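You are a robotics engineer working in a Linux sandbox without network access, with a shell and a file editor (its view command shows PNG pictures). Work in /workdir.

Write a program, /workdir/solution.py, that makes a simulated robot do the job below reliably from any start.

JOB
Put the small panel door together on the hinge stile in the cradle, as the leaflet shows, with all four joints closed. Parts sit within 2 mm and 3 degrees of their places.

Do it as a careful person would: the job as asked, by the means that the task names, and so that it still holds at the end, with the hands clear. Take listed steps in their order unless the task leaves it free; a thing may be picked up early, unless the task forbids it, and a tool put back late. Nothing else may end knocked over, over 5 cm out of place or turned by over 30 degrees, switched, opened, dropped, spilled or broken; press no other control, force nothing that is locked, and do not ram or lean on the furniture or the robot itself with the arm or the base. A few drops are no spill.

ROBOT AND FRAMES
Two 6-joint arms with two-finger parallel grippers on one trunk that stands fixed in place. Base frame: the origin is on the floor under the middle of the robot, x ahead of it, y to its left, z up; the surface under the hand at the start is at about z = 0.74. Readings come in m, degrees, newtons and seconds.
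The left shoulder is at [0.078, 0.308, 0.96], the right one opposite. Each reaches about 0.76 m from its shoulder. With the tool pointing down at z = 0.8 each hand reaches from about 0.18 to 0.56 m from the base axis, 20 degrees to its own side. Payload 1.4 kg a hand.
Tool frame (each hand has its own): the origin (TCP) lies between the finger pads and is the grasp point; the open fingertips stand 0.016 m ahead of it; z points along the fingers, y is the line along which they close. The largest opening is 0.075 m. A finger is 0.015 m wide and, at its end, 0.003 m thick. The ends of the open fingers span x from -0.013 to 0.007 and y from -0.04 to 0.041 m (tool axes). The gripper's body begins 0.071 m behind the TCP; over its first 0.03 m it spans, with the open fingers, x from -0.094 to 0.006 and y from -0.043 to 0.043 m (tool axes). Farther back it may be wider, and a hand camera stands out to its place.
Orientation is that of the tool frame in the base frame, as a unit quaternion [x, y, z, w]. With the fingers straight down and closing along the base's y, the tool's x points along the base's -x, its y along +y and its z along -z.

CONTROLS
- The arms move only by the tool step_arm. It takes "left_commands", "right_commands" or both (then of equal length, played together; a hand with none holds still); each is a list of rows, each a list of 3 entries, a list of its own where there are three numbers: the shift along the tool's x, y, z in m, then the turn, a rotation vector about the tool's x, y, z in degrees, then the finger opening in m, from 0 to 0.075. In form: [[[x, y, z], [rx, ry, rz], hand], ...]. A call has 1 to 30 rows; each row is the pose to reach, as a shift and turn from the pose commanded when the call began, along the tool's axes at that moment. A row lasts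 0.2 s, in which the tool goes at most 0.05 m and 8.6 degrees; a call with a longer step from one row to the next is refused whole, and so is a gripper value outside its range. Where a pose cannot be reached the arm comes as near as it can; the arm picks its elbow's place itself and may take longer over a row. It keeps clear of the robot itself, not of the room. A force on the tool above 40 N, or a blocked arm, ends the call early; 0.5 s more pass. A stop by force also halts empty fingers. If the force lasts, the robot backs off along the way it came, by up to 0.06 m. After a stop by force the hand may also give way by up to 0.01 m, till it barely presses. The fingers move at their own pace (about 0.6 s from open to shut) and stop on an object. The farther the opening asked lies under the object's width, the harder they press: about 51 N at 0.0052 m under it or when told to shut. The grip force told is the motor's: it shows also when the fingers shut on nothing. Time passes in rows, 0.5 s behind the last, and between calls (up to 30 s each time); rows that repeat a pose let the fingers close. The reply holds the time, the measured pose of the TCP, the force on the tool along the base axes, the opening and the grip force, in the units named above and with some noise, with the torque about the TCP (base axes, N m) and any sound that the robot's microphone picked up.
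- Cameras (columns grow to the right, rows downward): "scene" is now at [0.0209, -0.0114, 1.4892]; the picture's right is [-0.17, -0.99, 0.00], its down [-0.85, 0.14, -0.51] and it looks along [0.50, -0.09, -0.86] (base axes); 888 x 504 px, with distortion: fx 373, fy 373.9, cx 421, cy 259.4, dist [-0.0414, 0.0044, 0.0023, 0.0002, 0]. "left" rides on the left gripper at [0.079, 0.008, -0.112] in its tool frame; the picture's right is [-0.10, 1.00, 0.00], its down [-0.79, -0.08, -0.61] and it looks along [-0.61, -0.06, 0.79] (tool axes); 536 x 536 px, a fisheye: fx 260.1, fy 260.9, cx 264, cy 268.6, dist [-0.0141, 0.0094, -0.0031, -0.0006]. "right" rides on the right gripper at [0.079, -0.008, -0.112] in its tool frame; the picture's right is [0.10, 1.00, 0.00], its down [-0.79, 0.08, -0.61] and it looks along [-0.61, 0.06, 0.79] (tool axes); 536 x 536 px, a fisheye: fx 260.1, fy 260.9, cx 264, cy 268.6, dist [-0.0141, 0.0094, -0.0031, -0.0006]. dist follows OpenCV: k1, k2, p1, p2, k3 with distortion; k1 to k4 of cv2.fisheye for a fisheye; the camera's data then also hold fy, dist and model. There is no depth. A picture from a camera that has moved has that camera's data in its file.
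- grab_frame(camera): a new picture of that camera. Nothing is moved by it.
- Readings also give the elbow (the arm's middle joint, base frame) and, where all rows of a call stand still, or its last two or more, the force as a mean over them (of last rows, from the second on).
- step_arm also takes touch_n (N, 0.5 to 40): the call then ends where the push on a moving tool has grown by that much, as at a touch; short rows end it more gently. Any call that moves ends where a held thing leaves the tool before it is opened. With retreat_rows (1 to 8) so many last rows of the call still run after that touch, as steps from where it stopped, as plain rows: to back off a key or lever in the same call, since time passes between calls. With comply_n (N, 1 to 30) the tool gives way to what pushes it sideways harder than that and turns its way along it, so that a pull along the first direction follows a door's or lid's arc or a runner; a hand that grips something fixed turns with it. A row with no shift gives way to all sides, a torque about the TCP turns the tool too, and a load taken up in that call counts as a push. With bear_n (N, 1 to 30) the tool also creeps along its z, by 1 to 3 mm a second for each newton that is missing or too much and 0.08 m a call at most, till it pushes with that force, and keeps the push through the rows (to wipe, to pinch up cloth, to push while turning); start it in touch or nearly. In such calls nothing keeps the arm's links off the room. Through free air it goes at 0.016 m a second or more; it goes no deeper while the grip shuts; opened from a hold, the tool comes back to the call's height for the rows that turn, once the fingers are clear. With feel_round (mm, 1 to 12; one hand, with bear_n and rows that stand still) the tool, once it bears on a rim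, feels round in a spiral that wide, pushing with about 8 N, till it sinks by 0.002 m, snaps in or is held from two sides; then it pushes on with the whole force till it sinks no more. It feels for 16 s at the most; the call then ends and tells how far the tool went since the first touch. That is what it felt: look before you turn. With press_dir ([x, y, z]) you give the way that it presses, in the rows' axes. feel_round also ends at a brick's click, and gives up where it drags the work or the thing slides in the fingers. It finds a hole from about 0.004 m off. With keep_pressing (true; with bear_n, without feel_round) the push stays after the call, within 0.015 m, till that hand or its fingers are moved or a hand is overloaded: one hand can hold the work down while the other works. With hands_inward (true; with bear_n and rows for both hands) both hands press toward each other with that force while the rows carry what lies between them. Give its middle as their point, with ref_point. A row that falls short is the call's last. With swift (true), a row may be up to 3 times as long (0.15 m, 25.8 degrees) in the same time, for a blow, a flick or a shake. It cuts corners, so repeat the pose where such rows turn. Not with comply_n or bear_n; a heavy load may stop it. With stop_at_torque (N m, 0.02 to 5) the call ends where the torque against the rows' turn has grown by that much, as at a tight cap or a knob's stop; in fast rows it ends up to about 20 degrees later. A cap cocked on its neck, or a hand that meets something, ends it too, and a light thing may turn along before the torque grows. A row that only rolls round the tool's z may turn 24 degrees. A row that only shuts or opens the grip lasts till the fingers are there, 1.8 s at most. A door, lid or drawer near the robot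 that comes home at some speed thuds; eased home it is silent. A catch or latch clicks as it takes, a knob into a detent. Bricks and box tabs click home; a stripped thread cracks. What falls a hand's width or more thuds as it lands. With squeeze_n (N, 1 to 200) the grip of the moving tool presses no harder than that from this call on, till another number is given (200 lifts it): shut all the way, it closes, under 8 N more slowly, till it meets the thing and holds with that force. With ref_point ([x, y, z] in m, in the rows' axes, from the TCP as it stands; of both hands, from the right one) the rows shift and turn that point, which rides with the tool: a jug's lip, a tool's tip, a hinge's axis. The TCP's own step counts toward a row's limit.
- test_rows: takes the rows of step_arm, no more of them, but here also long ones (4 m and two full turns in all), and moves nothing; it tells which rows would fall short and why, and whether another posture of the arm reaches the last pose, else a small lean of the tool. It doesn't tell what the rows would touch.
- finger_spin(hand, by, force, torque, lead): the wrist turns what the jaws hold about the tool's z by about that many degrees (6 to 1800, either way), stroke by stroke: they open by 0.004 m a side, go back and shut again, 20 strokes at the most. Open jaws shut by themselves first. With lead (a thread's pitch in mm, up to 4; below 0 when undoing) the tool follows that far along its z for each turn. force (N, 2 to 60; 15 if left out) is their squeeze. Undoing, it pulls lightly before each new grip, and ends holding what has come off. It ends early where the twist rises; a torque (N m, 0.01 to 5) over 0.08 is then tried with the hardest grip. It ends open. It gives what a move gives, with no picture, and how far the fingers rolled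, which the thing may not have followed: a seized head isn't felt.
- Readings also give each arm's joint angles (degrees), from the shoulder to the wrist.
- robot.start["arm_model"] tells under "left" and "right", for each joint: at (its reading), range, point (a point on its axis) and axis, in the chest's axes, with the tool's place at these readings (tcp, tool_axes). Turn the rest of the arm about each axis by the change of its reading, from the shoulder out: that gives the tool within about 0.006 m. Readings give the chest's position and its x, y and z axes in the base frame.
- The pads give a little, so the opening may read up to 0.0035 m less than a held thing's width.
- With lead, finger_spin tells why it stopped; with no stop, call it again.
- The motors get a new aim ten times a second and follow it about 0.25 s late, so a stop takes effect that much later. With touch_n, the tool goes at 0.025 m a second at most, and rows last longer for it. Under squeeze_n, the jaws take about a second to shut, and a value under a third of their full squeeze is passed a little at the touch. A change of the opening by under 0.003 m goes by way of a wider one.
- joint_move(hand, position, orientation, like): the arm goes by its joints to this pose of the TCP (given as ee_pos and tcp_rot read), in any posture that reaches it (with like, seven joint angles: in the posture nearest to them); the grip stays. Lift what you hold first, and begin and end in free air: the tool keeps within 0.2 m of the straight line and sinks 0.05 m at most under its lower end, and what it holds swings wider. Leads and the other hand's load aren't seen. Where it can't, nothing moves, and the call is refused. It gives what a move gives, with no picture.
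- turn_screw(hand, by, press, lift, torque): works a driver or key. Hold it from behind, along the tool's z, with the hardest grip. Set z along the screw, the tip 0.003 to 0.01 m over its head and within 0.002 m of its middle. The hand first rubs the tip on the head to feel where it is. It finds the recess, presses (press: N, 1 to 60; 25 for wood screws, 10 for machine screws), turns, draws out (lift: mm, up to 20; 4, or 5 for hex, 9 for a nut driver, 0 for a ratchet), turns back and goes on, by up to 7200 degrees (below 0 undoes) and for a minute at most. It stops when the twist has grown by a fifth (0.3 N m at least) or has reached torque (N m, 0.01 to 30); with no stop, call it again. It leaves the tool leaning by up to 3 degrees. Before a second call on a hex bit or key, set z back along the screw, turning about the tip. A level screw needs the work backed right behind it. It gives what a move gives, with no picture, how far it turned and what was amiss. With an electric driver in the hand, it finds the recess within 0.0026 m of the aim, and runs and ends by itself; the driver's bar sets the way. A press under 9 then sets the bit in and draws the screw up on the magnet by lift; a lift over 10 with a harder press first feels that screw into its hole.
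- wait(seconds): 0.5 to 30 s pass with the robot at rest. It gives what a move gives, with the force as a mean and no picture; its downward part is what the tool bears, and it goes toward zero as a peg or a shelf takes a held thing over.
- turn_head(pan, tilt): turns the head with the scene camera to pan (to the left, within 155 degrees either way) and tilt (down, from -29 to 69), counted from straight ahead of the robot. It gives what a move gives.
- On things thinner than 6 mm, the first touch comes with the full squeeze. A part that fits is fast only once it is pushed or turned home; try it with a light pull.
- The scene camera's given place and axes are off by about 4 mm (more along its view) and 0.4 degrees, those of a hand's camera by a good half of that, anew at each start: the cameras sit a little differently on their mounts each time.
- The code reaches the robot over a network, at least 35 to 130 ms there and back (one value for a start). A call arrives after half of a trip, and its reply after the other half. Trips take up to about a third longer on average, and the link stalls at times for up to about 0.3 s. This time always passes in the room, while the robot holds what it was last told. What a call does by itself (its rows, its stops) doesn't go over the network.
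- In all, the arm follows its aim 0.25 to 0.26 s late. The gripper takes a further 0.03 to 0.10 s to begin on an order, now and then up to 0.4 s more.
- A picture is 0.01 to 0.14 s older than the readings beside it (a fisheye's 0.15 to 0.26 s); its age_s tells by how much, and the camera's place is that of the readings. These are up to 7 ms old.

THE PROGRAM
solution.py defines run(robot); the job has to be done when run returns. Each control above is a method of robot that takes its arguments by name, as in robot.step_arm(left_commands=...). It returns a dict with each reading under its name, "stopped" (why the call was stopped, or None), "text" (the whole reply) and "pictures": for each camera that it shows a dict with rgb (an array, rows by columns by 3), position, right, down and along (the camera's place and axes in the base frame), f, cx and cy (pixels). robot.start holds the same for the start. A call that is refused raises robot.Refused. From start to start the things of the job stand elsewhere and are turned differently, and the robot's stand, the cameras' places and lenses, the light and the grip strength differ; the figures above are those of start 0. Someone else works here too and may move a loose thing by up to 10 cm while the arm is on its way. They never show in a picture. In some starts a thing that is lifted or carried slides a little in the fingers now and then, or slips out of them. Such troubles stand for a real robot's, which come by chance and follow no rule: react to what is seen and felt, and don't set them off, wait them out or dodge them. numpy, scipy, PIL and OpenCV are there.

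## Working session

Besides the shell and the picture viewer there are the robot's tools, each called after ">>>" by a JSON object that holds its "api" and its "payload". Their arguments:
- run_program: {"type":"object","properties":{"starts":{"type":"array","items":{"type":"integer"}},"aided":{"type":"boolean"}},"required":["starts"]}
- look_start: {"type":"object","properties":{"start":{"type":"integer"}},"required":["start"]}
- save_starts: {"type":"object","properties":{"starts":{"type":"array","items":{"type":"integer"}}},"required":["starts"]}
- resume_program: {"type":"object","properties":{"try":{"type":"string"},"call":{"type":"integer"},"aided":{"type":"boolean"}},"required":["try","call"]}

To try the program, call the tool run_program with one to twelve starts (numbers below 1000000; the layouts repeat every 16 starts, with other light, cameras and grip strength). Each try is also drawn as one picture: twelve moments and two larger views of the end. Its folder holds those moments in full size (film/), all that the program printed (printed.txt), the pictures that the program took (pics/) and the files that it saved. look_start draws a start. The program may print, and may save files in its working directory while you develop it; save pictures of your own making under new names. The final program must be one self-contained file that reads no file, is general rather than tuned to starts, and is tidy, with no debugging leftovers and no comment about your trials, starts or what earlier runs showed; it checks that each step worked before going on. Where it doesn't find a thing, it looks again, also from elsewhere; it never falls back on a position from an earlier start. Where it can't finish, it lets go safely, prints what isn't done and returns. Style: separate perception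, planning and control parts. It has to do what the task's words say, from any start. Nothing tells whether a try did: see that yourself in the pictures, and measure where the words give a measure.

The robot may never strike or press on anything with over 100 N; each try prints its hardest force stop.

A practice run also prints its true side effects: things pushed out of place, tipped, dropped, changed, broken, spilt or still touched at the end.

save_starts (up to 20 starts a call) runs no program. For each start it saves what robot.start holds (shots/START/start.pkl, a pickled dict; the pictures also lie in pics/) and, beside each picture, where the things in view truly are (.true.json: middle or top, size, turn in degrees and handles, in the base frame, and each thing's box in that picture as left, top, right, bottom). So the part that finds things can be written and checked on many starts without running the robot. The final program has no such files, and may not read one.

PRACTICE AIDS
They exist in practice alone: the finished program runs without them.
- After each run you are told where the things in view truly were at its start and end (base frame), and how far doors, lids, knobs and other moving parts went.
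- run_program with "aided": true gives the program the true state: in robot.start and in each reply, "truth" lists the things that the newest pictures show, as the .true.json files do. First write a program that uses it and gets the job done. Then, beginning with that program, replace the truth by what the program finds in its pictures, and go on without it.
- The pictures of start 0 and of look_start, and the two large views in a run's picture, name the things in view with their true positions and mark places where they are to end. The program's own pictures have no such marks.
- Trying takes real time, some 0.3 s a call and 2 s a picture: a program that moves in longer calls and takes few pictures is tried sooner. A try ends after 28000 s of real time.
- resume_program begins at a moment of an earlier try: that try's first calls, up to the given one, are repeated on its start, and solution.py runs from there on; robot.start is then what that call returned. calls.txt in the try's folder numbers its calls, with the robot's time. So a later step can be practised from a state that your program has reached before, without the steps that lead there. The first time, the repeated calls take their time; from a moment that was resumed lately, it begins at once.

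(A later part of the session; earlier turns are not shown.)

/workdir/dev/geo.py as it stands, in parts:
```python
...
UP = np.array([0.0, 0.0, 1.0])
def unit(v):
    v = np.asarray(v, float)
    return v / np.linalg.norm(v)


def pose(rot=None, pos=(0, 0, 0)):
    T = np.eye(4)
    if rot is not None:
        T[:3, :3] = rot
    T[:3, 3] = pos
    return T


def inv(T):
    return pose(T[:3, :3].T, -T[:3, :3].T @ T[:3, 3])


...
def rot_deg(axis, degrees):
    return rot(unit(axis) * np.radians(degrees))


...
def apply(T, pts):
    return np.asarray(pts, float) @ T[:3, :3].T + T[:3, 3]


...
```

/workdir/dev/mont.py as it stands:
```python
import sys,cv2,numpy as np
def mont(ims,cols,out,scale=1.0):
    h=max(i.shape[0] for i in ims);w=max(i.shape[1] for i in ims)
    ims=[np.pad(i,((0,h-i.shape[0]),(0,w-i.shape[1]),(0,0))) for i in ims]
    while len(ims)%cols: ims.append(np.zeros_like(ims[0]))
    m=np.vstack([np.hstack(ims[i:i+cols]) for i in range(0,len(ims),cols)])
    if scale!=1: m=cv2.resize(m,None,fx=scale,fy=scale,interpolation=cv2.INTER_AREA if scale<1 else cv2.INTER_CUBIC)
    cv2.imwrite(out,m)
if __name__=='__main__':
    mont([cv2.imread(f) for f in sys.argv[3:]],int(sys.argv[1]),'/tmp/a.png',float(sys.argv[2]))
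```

```bash
cd /workdir; cut -c1-130 runs/004_start0/printed.txt | head -68 | sed 's/right err mm//'; python3 dev/mont.py 3 1 $(ls runs/004_start0/pics/*left.png | tail -n +2) $(ls runs/004_start0/pics/*right.png | sed -n 3,5p)
```

```text
r  [-1.3  0.   5.4] dq [-0.06 -0.66 -0.18  0.52 -0.47 -0.4 ] F [-0.2, -0.5, 0.7] 0.0754
41.56609787290949 [0.359764   0.06283628 0.96407893]
41.56609787290949 [0.359764   0.06283628 0.99407893]
l left err mm [ 0.2  2.3 -2.4] dq [-0.23  0.21  0.09  0.23  0.26  0.22] F [0.3, 0.3, -0.4] 0.0749
r  [ 0.2 -2.4 -3.3] dq [-0.44  0.42  0.13 -0.1  -0.11  1.35] F [0.5, 1.4, 0.3] 0.0754
r  [-1.2 -2.1 -2.9] dq [-0.21  0.43  0.08  0.18  0.01  1.41] F [0.7, 0.2, -0.2] 0.0189
r  [-0.5 -2.  -3.3] dq [-0.31  0.32  0.29 -0.15 -0.11  1.15] F [1.1, -0.3, -0.8] 0.0
r  [-2.3 -0.3  1.7] dq [ 0.05 -0.98  1.12 -0.46 -0.05  0.96] F [-0.9, -0.2, 0.1] 0.0443
r  [-2.   0.4 -1.5] dq [ 0.25 -0.07  0.42  0.01  0.03  1.01] F [-0.2, 0.7, -0.8] 0.0752
l left err mm [-1.5 -1.6 -1.8] dq [ 0.17  0.14  0.34  0.05 -0.37 -0.63] F [0.6, -0.5, -0.3] 0.0749
p0  [-0.7 -1.5  5. ] dq [-0.19 -0.9   0.1   0.62  0.2   1.51] F [0.1, 0.7, -0.2] 0.0752
p1  [-6.2 -2.6 -1.7] dq [ 0.35 -0.77  0.96  0.58  1.6   1.53] F [1.4, -0.2, 0.1] 0.0752
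p2  [-3.3 -2.   3.1] dq [ 0.34 -1.35  0.51  0.85  1.39  0.75] F [0.2, 0.1, -0.2] 0.0752
p3  [ 1.4 -5.   3.5] dq [-0.57 -0.71  0.12  0.72  0.01  0.77] F [-0.4, -0.7, 0.0] 0.0752
p4  [-4.2 -4.8  3. ] dq [-0.37 -2.68  3.56 -2.3   0.67  1.67] F [-2.1, 0.8, -0.2] 0.0752
p5  [-1.8 -4.9  9.2] dq [-0.6  -2.62  2.57 -1.62 -0.18  0.98] F [0.0, -1.1, 1.5] 0.0752
p6  [-1.9 -4.5 -5.6] dq [-0.29 -1.11  2.7  -2.23  0.97  1.41] F [0.4, -0.4, 0.0] 0.0752
p7  [-4.6 -2.1 -3.1] dq [-0.36 -0.48  1.48 -0.78 -0.44  1.5 ] F [1.5, 0.2, 0.3] 0.0752
p8  [-6.4 -0.2 -7. ] dq [-0.12 -0.61  2.67 -1.05 -0.25  0.79] F [-0.4, 0.2, -0.8] 0.0752
p9  [-9.6 -4.  -0.6] dq [-0.66 -1.16  1.68  0.1   0.84  0.9 ] F [1.9, 0.3, 0.2] 0.0752
p10  [-8.  -3.6  4. ] dq [-0.5  -2.11  2.24 -0.38 -0.09  0.36] F [-2.0, -0.1, 0.0] 0.0752
p11  [-14.2  -5.3   3.4] dq [-1.26 -2.83  3.72 -1.09  0.37  0.57] F [-1.7, 0.6, -0.3] 0.0752
p12  [-2.4 -1.2 -2.3] dq [-0.42 -0.3   1.03 -0.38 -0.45  0.84] F [0.7, -0.5, 0.2] 0.0752
  [-2.5 -1.4 -2.1] dq [-0.12  0.25 -0.02  0.7   0.07  1.26] F [1.1, -0.3, 1.4] 0.0
s0 1  [-3.4 -1.6 -2.2] dq [-0.08  0.09  0.21  0.64  0.08  1.3 ] F [1.2, 1.0, -0.4] 0.0
s0 2  [-4.3 -1.7 -2.3] dq [-0.05  0.01  0.31  0.73  0.05  1.35] F [-0.4, 0.6, 0.0] 0.0
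s0 3  [-5.3 -2.  -2.1] dq [ 0.12 -0.19  0.53  0.76  0.39  1.57] F [0.5, -0.3, -0.3] 0.0
s0 4  [-6.3 -2.  -2.1] dq [ 0.15 -0.41  0.81  0.65  0.3   1.61] F [-0.4, 0.5, 0.3] 0.0
s0 6  [-5.7 -1.5 -0.7] dq [ 0.21 -0.68  0.89  0.49  0.4   1.73] F [0.2, 0.0, -0.3] 0.0
s0 8  [-4.8 -0.8  1.4] dq [ 0.19 -0.94  0.75  0.56  0.33  1.81] F [-0.4, 0.0, -0.2] 0.0
s0 10  [-4.9 -0.8  0.7] dq [ 0.28 -0.89  0.91  0.32  0.51  1.86] F [-1.1, 0.4, -0.2] 0.0
s0 8  [-3.  -0.5  0.9] dq [ 0.18 -0.56  0.43  0.45  0.47  1.76] F [-0.1, -0.8, 0.3] 0.0
s0 6  [-1.4  0.1  1. ] dq [ 0.14 -0.25 -0.    0.55  0.43  1.62] F [0.5, 0.2, 0.9] 0.0
s0 4  [-2.4 -0.8 -1.5] dq [0.05 0.05 0.18 0.43 0.32 1.47] F [0.3, 0.1, 0.3] 0.0
s0 2  [-2.8 -1.6 -2.3] dq [-0.05  0.18  0.15  0.57  0.25  1.29] F [1.3, 0.4, -0.9] 0.0
s0 0  [-2.9 -0.9 -2.9] dq [0.05 0.37 0.04 0.6  0.21 1.29] F [0.5, 0.2, 0.0] 0.0
s0 -2  [-2.3 -1.  -2.6] dq [0.01 0.37 0.   0.54 0.24 1.24] F [-0.5, 0.1, -0.3] 0.0
s0 -4  [-3.  -0.9 -2.1] dq [0.09 0.18 0.11 0.59 0.26 1.2 ] F [2.0, -0.6, -0.3] 0.0
s0 -6  [-2.7 -0.9 -2.5] dq [ 0.03  0.36 -0.05  0.68  0.17  1.17] F [-0.4, -0.1, -0.6] 0.0
s0 0  [-6.  -1.7 -1.4] dq [ 0.22 -0.67  1.05  0.29  0.35  1.51] F [-0.1, -0.2, 0.6] 0.0
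s1 1  [-6.3 -1.9 -1.5] dq [ 0.21 -0.72  1.15  0.24  0.33  1.39] F [-0.4, -0.4, -0.4] 0.0
s1 2  [-6.4 -2.4 -1.4] dq [ 0.14 -0.8   1.22  0.23  0.3   1.33] F [-0.8, -0.5, -0.3] 0.0
s1 3  [-5.9 -2.8 -0.8] dq [ 0.02 -0.94  1.28  0.12  0.17  1.09] F [0.4, -0.9, 0.3] 0.0
s1 4  [-6.  -3.5 -0.7] dq [-0.03 -0.99  1.31  0.19  0.28  1.15] F [-0.1, -0.5, 0.6] 0.0
s1 6  [-4.  -2.6  0.9] dq [-0.12 -1.09  1.15 -0.04  0.1   1.03] F [-0.2, -0.6, 0.0] 0.0
s1 8  [-3.6 -2.6  0.5] dq [-0.15 -0.98  1.11 -0.13  0.09  1.01] F [-0.6, -1.0, 0.1] 0.0
s1 10  [-3.3 -1.5  1.1] dq [-0.   -0.89  0.84  0.09  0.15  1.15] F [-0.8, -0.8, -0.4] 0.0
s1 8  [-2.8 -1.   1.5] dq [ 0.11 -0.82  0.66  0.19  0.39  1.44] F [-0.3, -0.2, 0.3] 0.0
s1 6  [-2.7  0.9  1.5] dq [ 0.39 -0.61  0.39  0.32  0.5   1.71] F [0.1, 0.3, 0.2] 0.0
s1 4  [-2.1  1.5  1.6] dq [ 0.43 -0.47  0.17  0.4   0.54  1.86] F [0.6, 0.0, 0.5] 0.0
s1 2  [-1.9  1.5  0.8] dq [ 0.44 -0.23  0.05  0.45  0.6   1.87] F [-0.2, 0.7, -0.2] 0.0
s1 0  [-2.2  0.2 -0.2] dq [ 0.31 -0.08  0.04  0.59  0.67  1.88] F [0.3, 0.9, -0.3] 0.0
s1 -2  [-3.4 -0.5 -1.9] dq [0.34 0.08 0.21 0.58 0.76 1.81] F [0.3, 1.1, -0.2] 0.0
s1 -4  [-3.5 -0.4 -2.2] dq [0.42 0.15 0.2  0.58 0.89 1.87] F [1.0, 0.6, -0.3] 0.0
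s1 -6  [-3.8 -1.  -1.5] dq [ 0.38 -0.11  0.38  0.55  0.93  1.8 ] F [-0.3, 0.6, 0.1] 0.0
s1 0  [-4.9 -4.  -1.5] dq [ 0.   -0.58  0.98  0.33  0.72  1.23] F [-0.1, -0.5, 0.9] 0.0
s2 1  [-4.8 -4.1 -2.4] dq [-0.02 -0.47  1.08  0.11  0.71  1.2 ] F [0.1, 0.2, -0.1] 0.0
s2 2  [-3.9 -3.6 -2.5] dq [-0.04 -0.37  1.01 -0.08  0.65  1.18] F [-0.9, -1.1, -0.4] 0.0
s2 3  [-4.2 -3.5 -3.2] dq [ 0.02 -0.22  0.98 -0.03  0.71  1.13] F [-0.7, -0.4, -0.9] 0.0
s2 4  [-4.2 -3.5 -4.1] dq [ 0.02 -0.11  1.08 -0.25  0.71  1.13] F [-0.1, -0.4, -0.6] 0.0
s2 6  [-5.7 -3.8 -5.6] dq [0.04 0.09 1.08 0.04 0.61 1.22] F [0.4, 0.7, -1.3] 0.0
s2 8  [-6.  -3.9 -6.5] dq [ 0.05  0.13  1.27 -0.18  0.61  1.23] F [0.4, 0.1, -0.3] 0.0
s2 10  [-4.3 -3.  -5.9] dq [ 0.02  0.32  0.9  -0.17  0.55  1.2 ] F [0.4, 0.6, -0.6] 0.0
s2 8  [-4.3 -2.8 -4. ] dq [0.05 0.12 0.65 0.29 0.56 1.23] F [-0.4, -0.4, 0.0] 0.0
s2 6  [-4.  -2.3 -2. ] dq [ 0.17 -0.15  0.53  0.47  0.72  1.29] F [-0.2, 0.2, 0.1] 0.0
s2 4  [-2.7 -1.8  0.4] dq [ 0.09 -0.37  0.25  0.66  0.6   1.31] F [0.3, -0.3, 0.0] 0.0
s2 2  [-2.3 -1.7  2.4] dq [ 0.05 -0.66  0.13  0.88  0.53  1.16] F [0.7, -0.7, 0.3] 0.0
s2 0  [-2.4 -1.7  3.1] dq [ 0.09 -0.83  0.18  0.89  0.59  1.17] F [0.2, 0.7, 0.4] 0.0
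```

View /tmp/a.png

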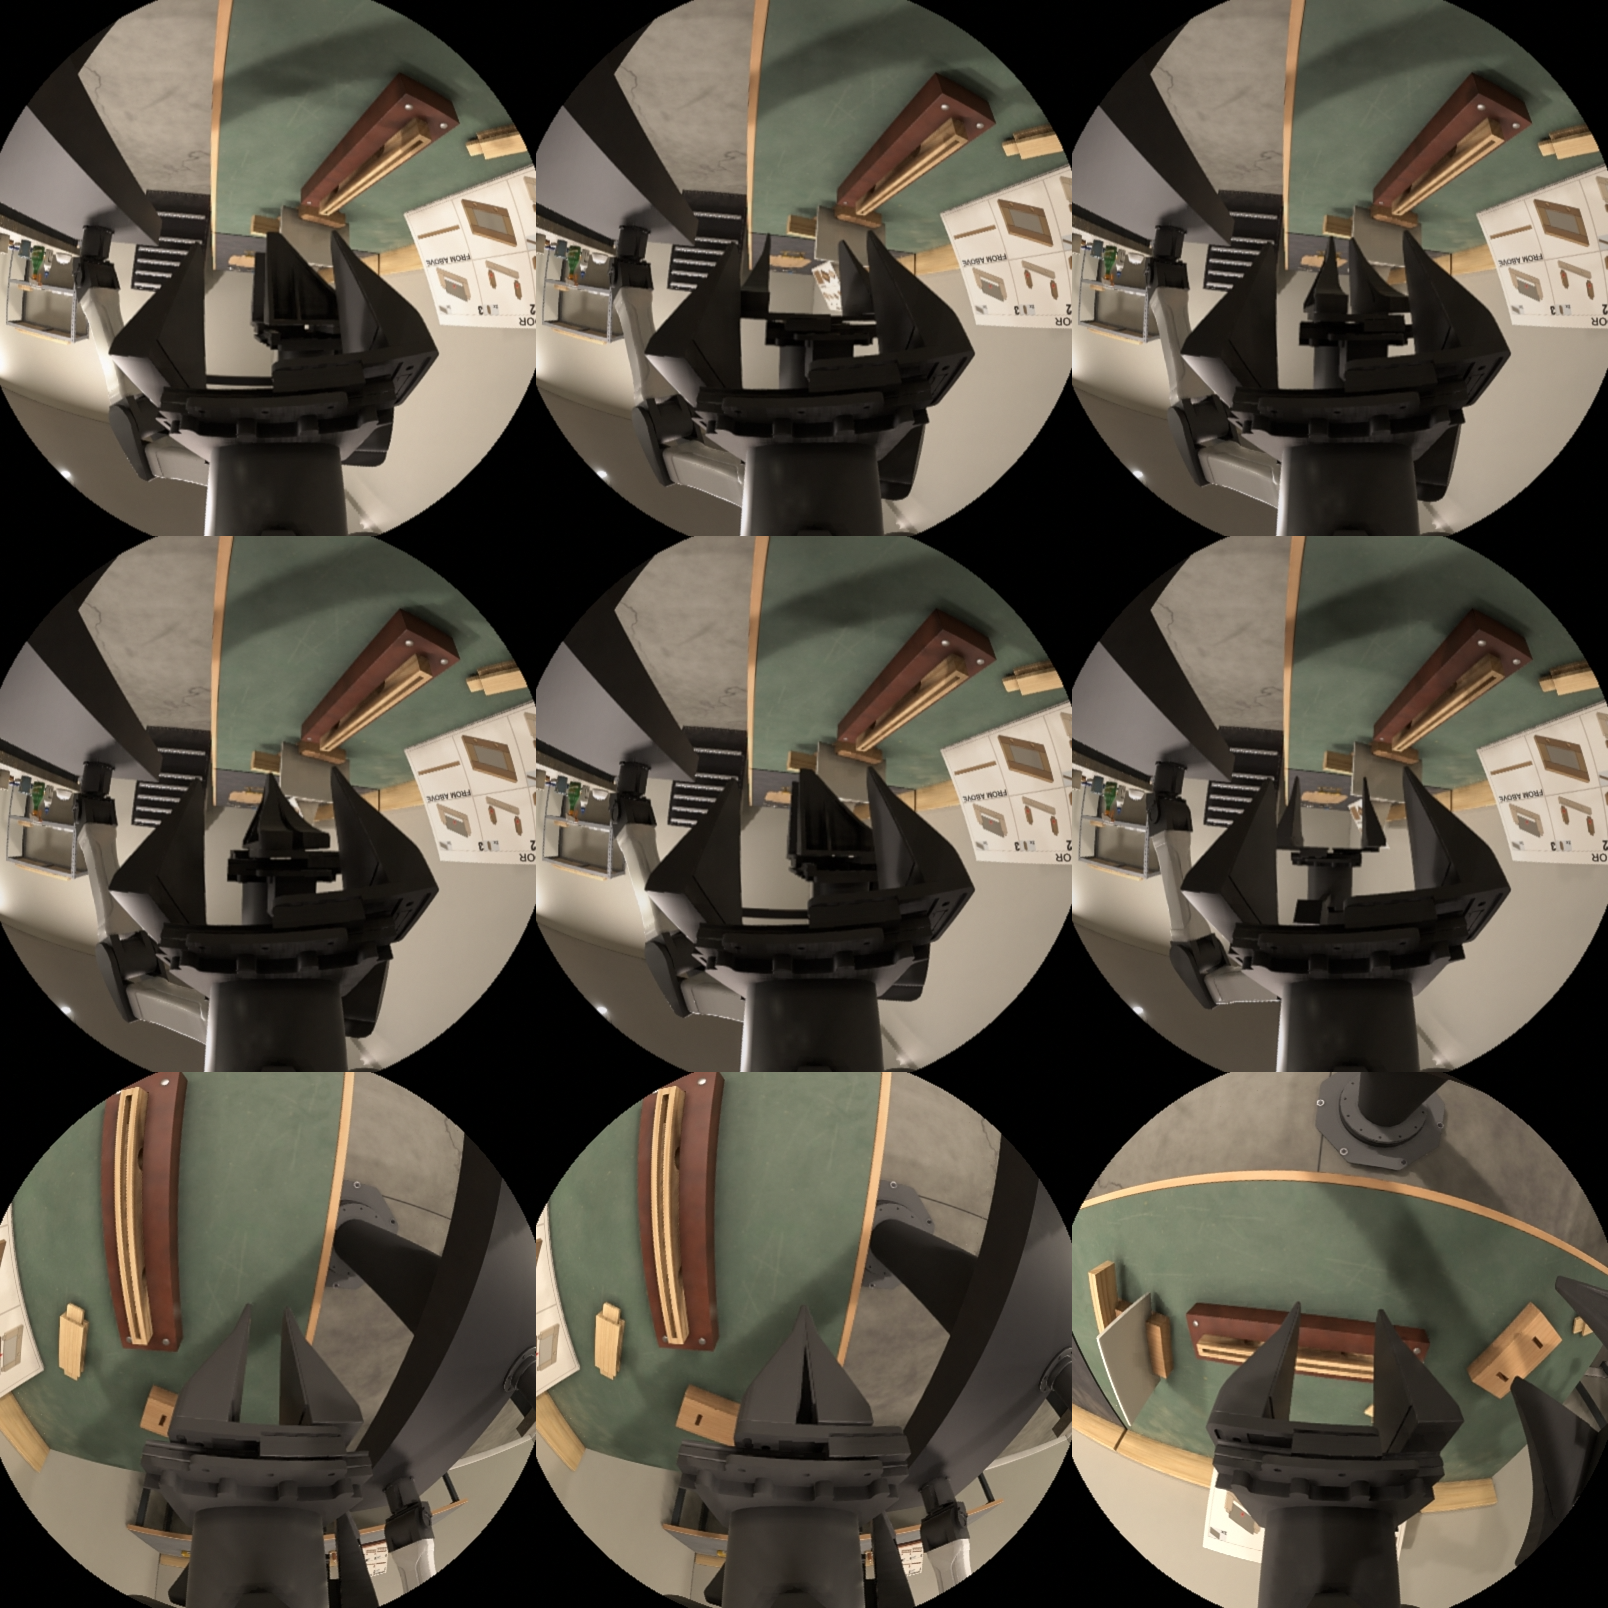

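```bash
cd /workdir/dev && cat > vis0.py <<'E'
from geo import *
import pickle, itertools

class Shape:
    def __init__(self, add, cut=(), step=0.002):
        add, cut = np.array(add, float).reshape(-1, 2, 3) / 1000, np.array(cut, float).reshape(-1, 2, 3) / 1000
        self.hull = add
        grid = [np.unique(np.concatenate([add, cut])[:, :, k].round(7)) for k in range(3)]
        mids = np.stack(np.meshgrid(*[(g[1:] + g[:-1]) / 2 for g in grid], indexing='ij'), -1)
        inside = lambda boxes: ((mids[..., None, :] > boxes[:, 0]) & (mids[..., None, :] < boxes[:, 1])).all(-1).any(-1)
        solid = inside(add) & ~inside(cut)
        self.boxes = self._merge(grid, solid.copy())
        self._edges(grid, np.pad(solid, 1), step)

    @staticmethod
    def _merge(grid, solid):
        boxes = []
        while solid.any():
            lo = np.argwhere(solid)[0]
            hi = lo + 1
            for k in range(3):
                while hi[k] < solid.shape[k]:
                    more = hi + np.eye(3, dtype=int)[k]
                    if not solid[tuple(map(slice, lo, more))].all():
                        break
                    hi = more
            solid[tuple(map(slice, lo, hi))] = False
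            boxes.append([[grid[k][c[k]] for k in range(3)] for c in (lo, hi)])
        return np.array(boxes)

    def _edges(self, grid, solid, step):
        rows, eye = [], np.eye(3)
        self.lines = []
        for k in range(3):
            a, b = (k + 1) % 3, (k + 2) % 3
            cells = np.transpose(solid, (a, b, k))
            for i, j in itertools.product(range(len(grid[a])), range(len(grid[b]))):
                start = 0
                for key, run in itertools.groupby(tuple(c) for c in cells[i:i + 2, j:j + 2, 1:-1].reshape(4, -1).T):
                    end = start + len(list(run))
                    if sum(key) in (1, 3):
                        convex = sum(key) == 1
                        odd = key.index(convex)
                        s = 1 if convex else -1
                        n1, n2 = s * eye[a] * (1 - 2 * (odd // 2)), s * eye[b] * (1 - 2 * (odd % 2))
                        base = eye[a] * grid[a][i] + eye[b] * grid[b][j]
                        self.lines.append((base + eye[k] * grid[k][start], base + eye[k] * grid[k][end], n1, n2, convex))
                    start = end
E
cat > ov.py <<'E'
from vis0 import *
from mont import mont
def camT(p):
    a=unit(p['along']);r=unit(p['right']-a*(a@p['right']))
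    return pose(np.column_stack([r,np.cross(a,r),a]),p['position'])
def proj(p,X):
    x,y,z=X.T;k=p['dist']
    if p['model']=='fisheye':
        r=np.hypot(x,y)+1e-12;t=np.arctan2(r,z);t2=t*t
        s=t*(1+t2*(k[0]+t2*(k[1]+t2*(k[2]+t2*k[3]))))/r
        return np.c_[p['f']*x*s+p['cx'],p['fy']*y*s+p['cy']]
    x,y=x/z,y/z;r2=x*x+y*y;s=1+r2*(k[0]+r2*(k[1]+r2*k[4]))
    return np.c_[p['f']*(x*s+2*k[2]*x*y+k[3]*(r2+2*x*x))+p['cx'],p['fy']*(y*s+k[2]*(r2+2*y*y)+2*k[3]*x*y)+p['cy']]
def draw(im,p,T,sh,S=1,col=(0,255,255)):
    for a,b,*_ in sh.lines:
        u=proj(p,apply(T,np.linspace(a,b,12)))
        cv2.polylines(im,[np.round(((u+.5)*S-.5)*16).astype(np.int32)],False,col,1,cv2.LINE_AA,4)
if __name__=='__main__':
    L=pickle.load(open('../runs/004_start0/log.pkl','rb'))
    cr=Shape([[(-160,-40,-57),(160,40,-22)],[(-140,-9.5,-22),(140,9.5,0)]],[[(-132,-3.5,-8),(132,3.5,1)]])
    Tc=pose(rot_deg(UP,-90),[.5,-.11,.797])
    ims=[]
    for n,kw,r in L:
        if n=='grab_frame' and kw['camera']=='right':
            p=r['pictures']['right'];im=p['rgb'][...,::-1].copy();draw(im,p,inv(camT(p))@Tc,cr);ims.append(im)
    print(len(ims))
    mont(ims[4:16],4,'/tmp/a.png',0.75)
E
python3 ov.py
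```

```text
21
```

View /tmp/a.png

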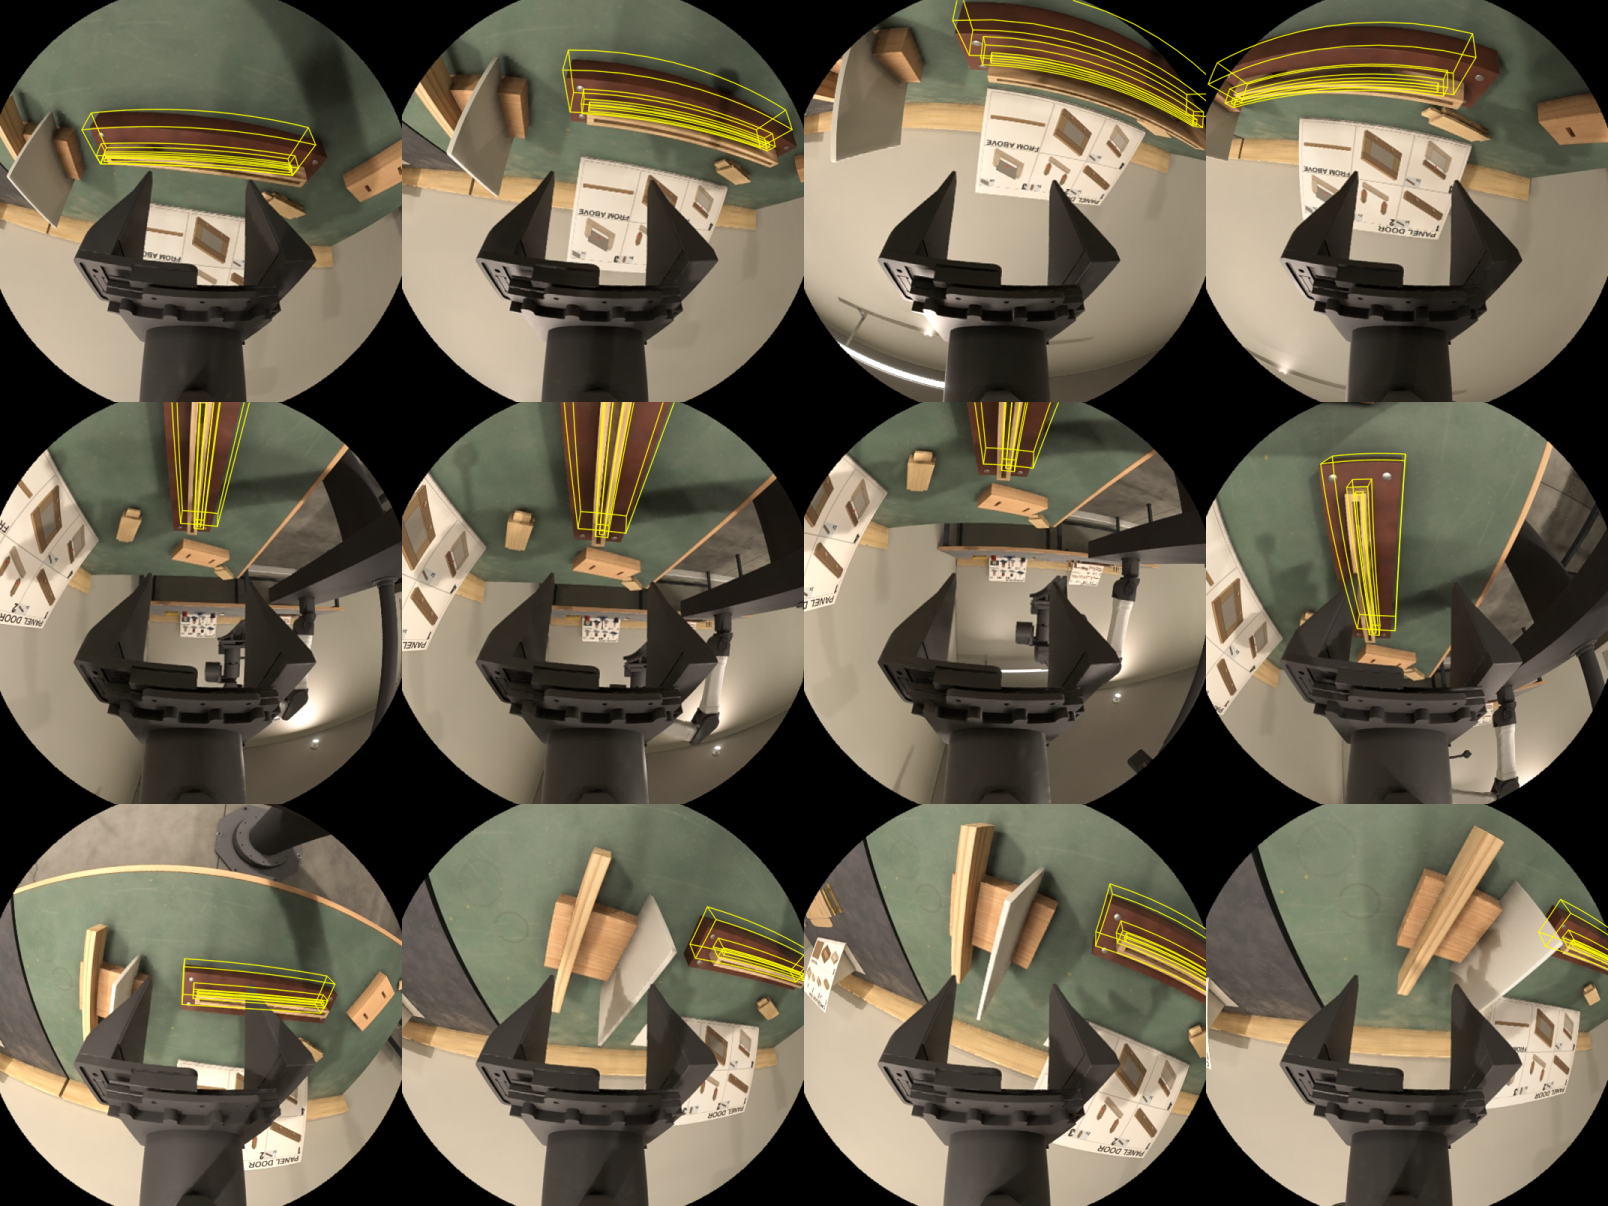

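```bash
cd /workdir/dev && cat > col.py <<'E'
from ov import *
import json
np.set_printoptions(precision=2,suppress=True,linewidth=170)
for i in range(16):
    s=pickle.load(open(f'../shots/{i}/start.pkl','rb'));p=s['pictures']['scene'];im=p['rgb'].astype(float)+2
    th=json.load(open(f'../shots/{i}/pics/000_scene.true.json'))['things']
    def f(X):
        u=proj(p,apply(inv(camT(p)),np.array([X])))[0].round().astype(int)
        c=np.median(im[u[1]-1:u[1]+2,u[0]-1:u[0]+2].reshape(-1,3),0);return np.array([np.log(c[0]/c[1]),np.log(c[2]/c[1]),np.log(c[1])])
    r=np.log(im[...,0]/im[...,1]);b=np.log(im[...,2]/im[...,1]);g=r+b*.5
    m=(im[...,1]>50);t=np.percentile(g[m],5);m&=g<t+.03
    tb=np.array([np.median(r[m]),np.median(b[m]),np.median(np.log(im[...,1][m]))])
    o=f'{i} tbl {tb}'
    for t in th:
        c=np.array(t['centre']);c[2]=t['foot_top_z'][1]
        if t['name']=='hinge stile': c+=rot_deg(UP,t['yaw'])@[0,-.028,-.022]
        elif t['name']=='plywood panel' or t['name']=='panel rest': continue
        v=f(c)-tb
        if v[0]>.25: o+=f" {t['name'][:2]}{v}"
    print(o)
E
python3 col.py
```

```text
0 tbl [-0.07 -0.23  4.58] do[ 0.29 -0.17  0.42] do[ 0.28 -0.16  0.51] hi[ 0.55 -0.06 -0.54] ra[ 0.35 -0.17  0.53]
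1 tbl [-0.17 -0.11  4.5 ] do[ 0.31 -0.16  0.41] hi[ 0.6  -0.09 -0.86] ra[ 0.39 -0.2   0.25]
2 tbl [-0.14 -0.1   4.93] do[ 0.25 -0.03 -0.74] do[ 0.28 -0.14  0.41] pl[ 0.27 -0.13  0.48] ra[ 0.36 -0.17  0.31]
3 tbl [-0.11 -0.18  4.75] do[ 0.28 -0.13  0.55] do[ 0.28 -0.12  0.54] pl[ 0.29 -0.12  0.48] ra[ 0.37 -0.17  0.35]
4 tbl [-0.08 -0.21  4.58] do[ 0.28 -0.14  0.62] hi[ 0.54 -0.08 -0.49] ra[ 0.36 -0.2   0.3 ]
5 tbl [-0.1 -0.2  4.8] hi[ 0.56 -0.06 -0.78] ra[ 0.38 -0.19  0.19]
6 tbl [-0.15 -0.18  4.7 ] do[ 0.3  -0.16  0.47] do[ 0.3  -0.15  0.53] pl[ 0.3  -0.12  0.54] hi[ 0.52 -0.07 -0.71] ra[ 0.37 -0.16  0.42]
7 tbl [-0.05 -0.23  4.68] do[ 0.29 -0.13  0.48] pl[ 0.3  -0.13  0.45] hi[ 0.49 -0.05 -0.49]
8 tbl [-0.17 -0.13  4.99] hi[ 0.62 -0.12 -0.65]
9 tbl [-0.18 -0.13  4.85] do[ 0.29 -0.14  0.49] do[ 0.26 -0.11  0.6 ] pl[ 0.31 -0.13  0.35] ra[ 0.37 -0.16  0.34]
10 tbl [-0.1  -0.15  4.86] do[ 0.28 -0.13  0.36] pl[ 0.3  -0.13  0.46] hi[ 0.49 -0.01 -0.69] ra[ 0.35 -0.16  0.37]
11 tbl [-0.11 -0.21  4.65] do[ 0.29 -0.15  0.54] do[ 0.3  -0.19  0.27] pl[ 0.3  -0.13  0.6 ] hi[ 0.51 -0.01 -0.46] ra[ 0.36 -0.17  0.46]
12 tbl [-0.17 -0.09  4.71] do[ 0.29 -0.13  0.63] ra[ 0.36 -0.15  0.53] hi[ 0.62 -0.09 -0.84]
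13 tbl [-0.07 -0.17  4.96] hi[ 0.5  -0.04 -0.66]
14 tbl [-0.16 -0.17  4.77] do[ 0.3  -0.14  0.26] do[ 0.3  -0.14  0.52] pl[ 0.36 -0.17  0.37] hi[ 0.56 -0.07 -0.6 ] ra[ 0.39 -0.19  0.16]
15 tbl [-0.19 -0.11  4.75] do[ 0.3  -0.16  0.43] pl[ 0.32 -0.15  0.38] hi[ 0.57 -0.06 -0.58] ra[ 0.37 -0.2   0.28]
```

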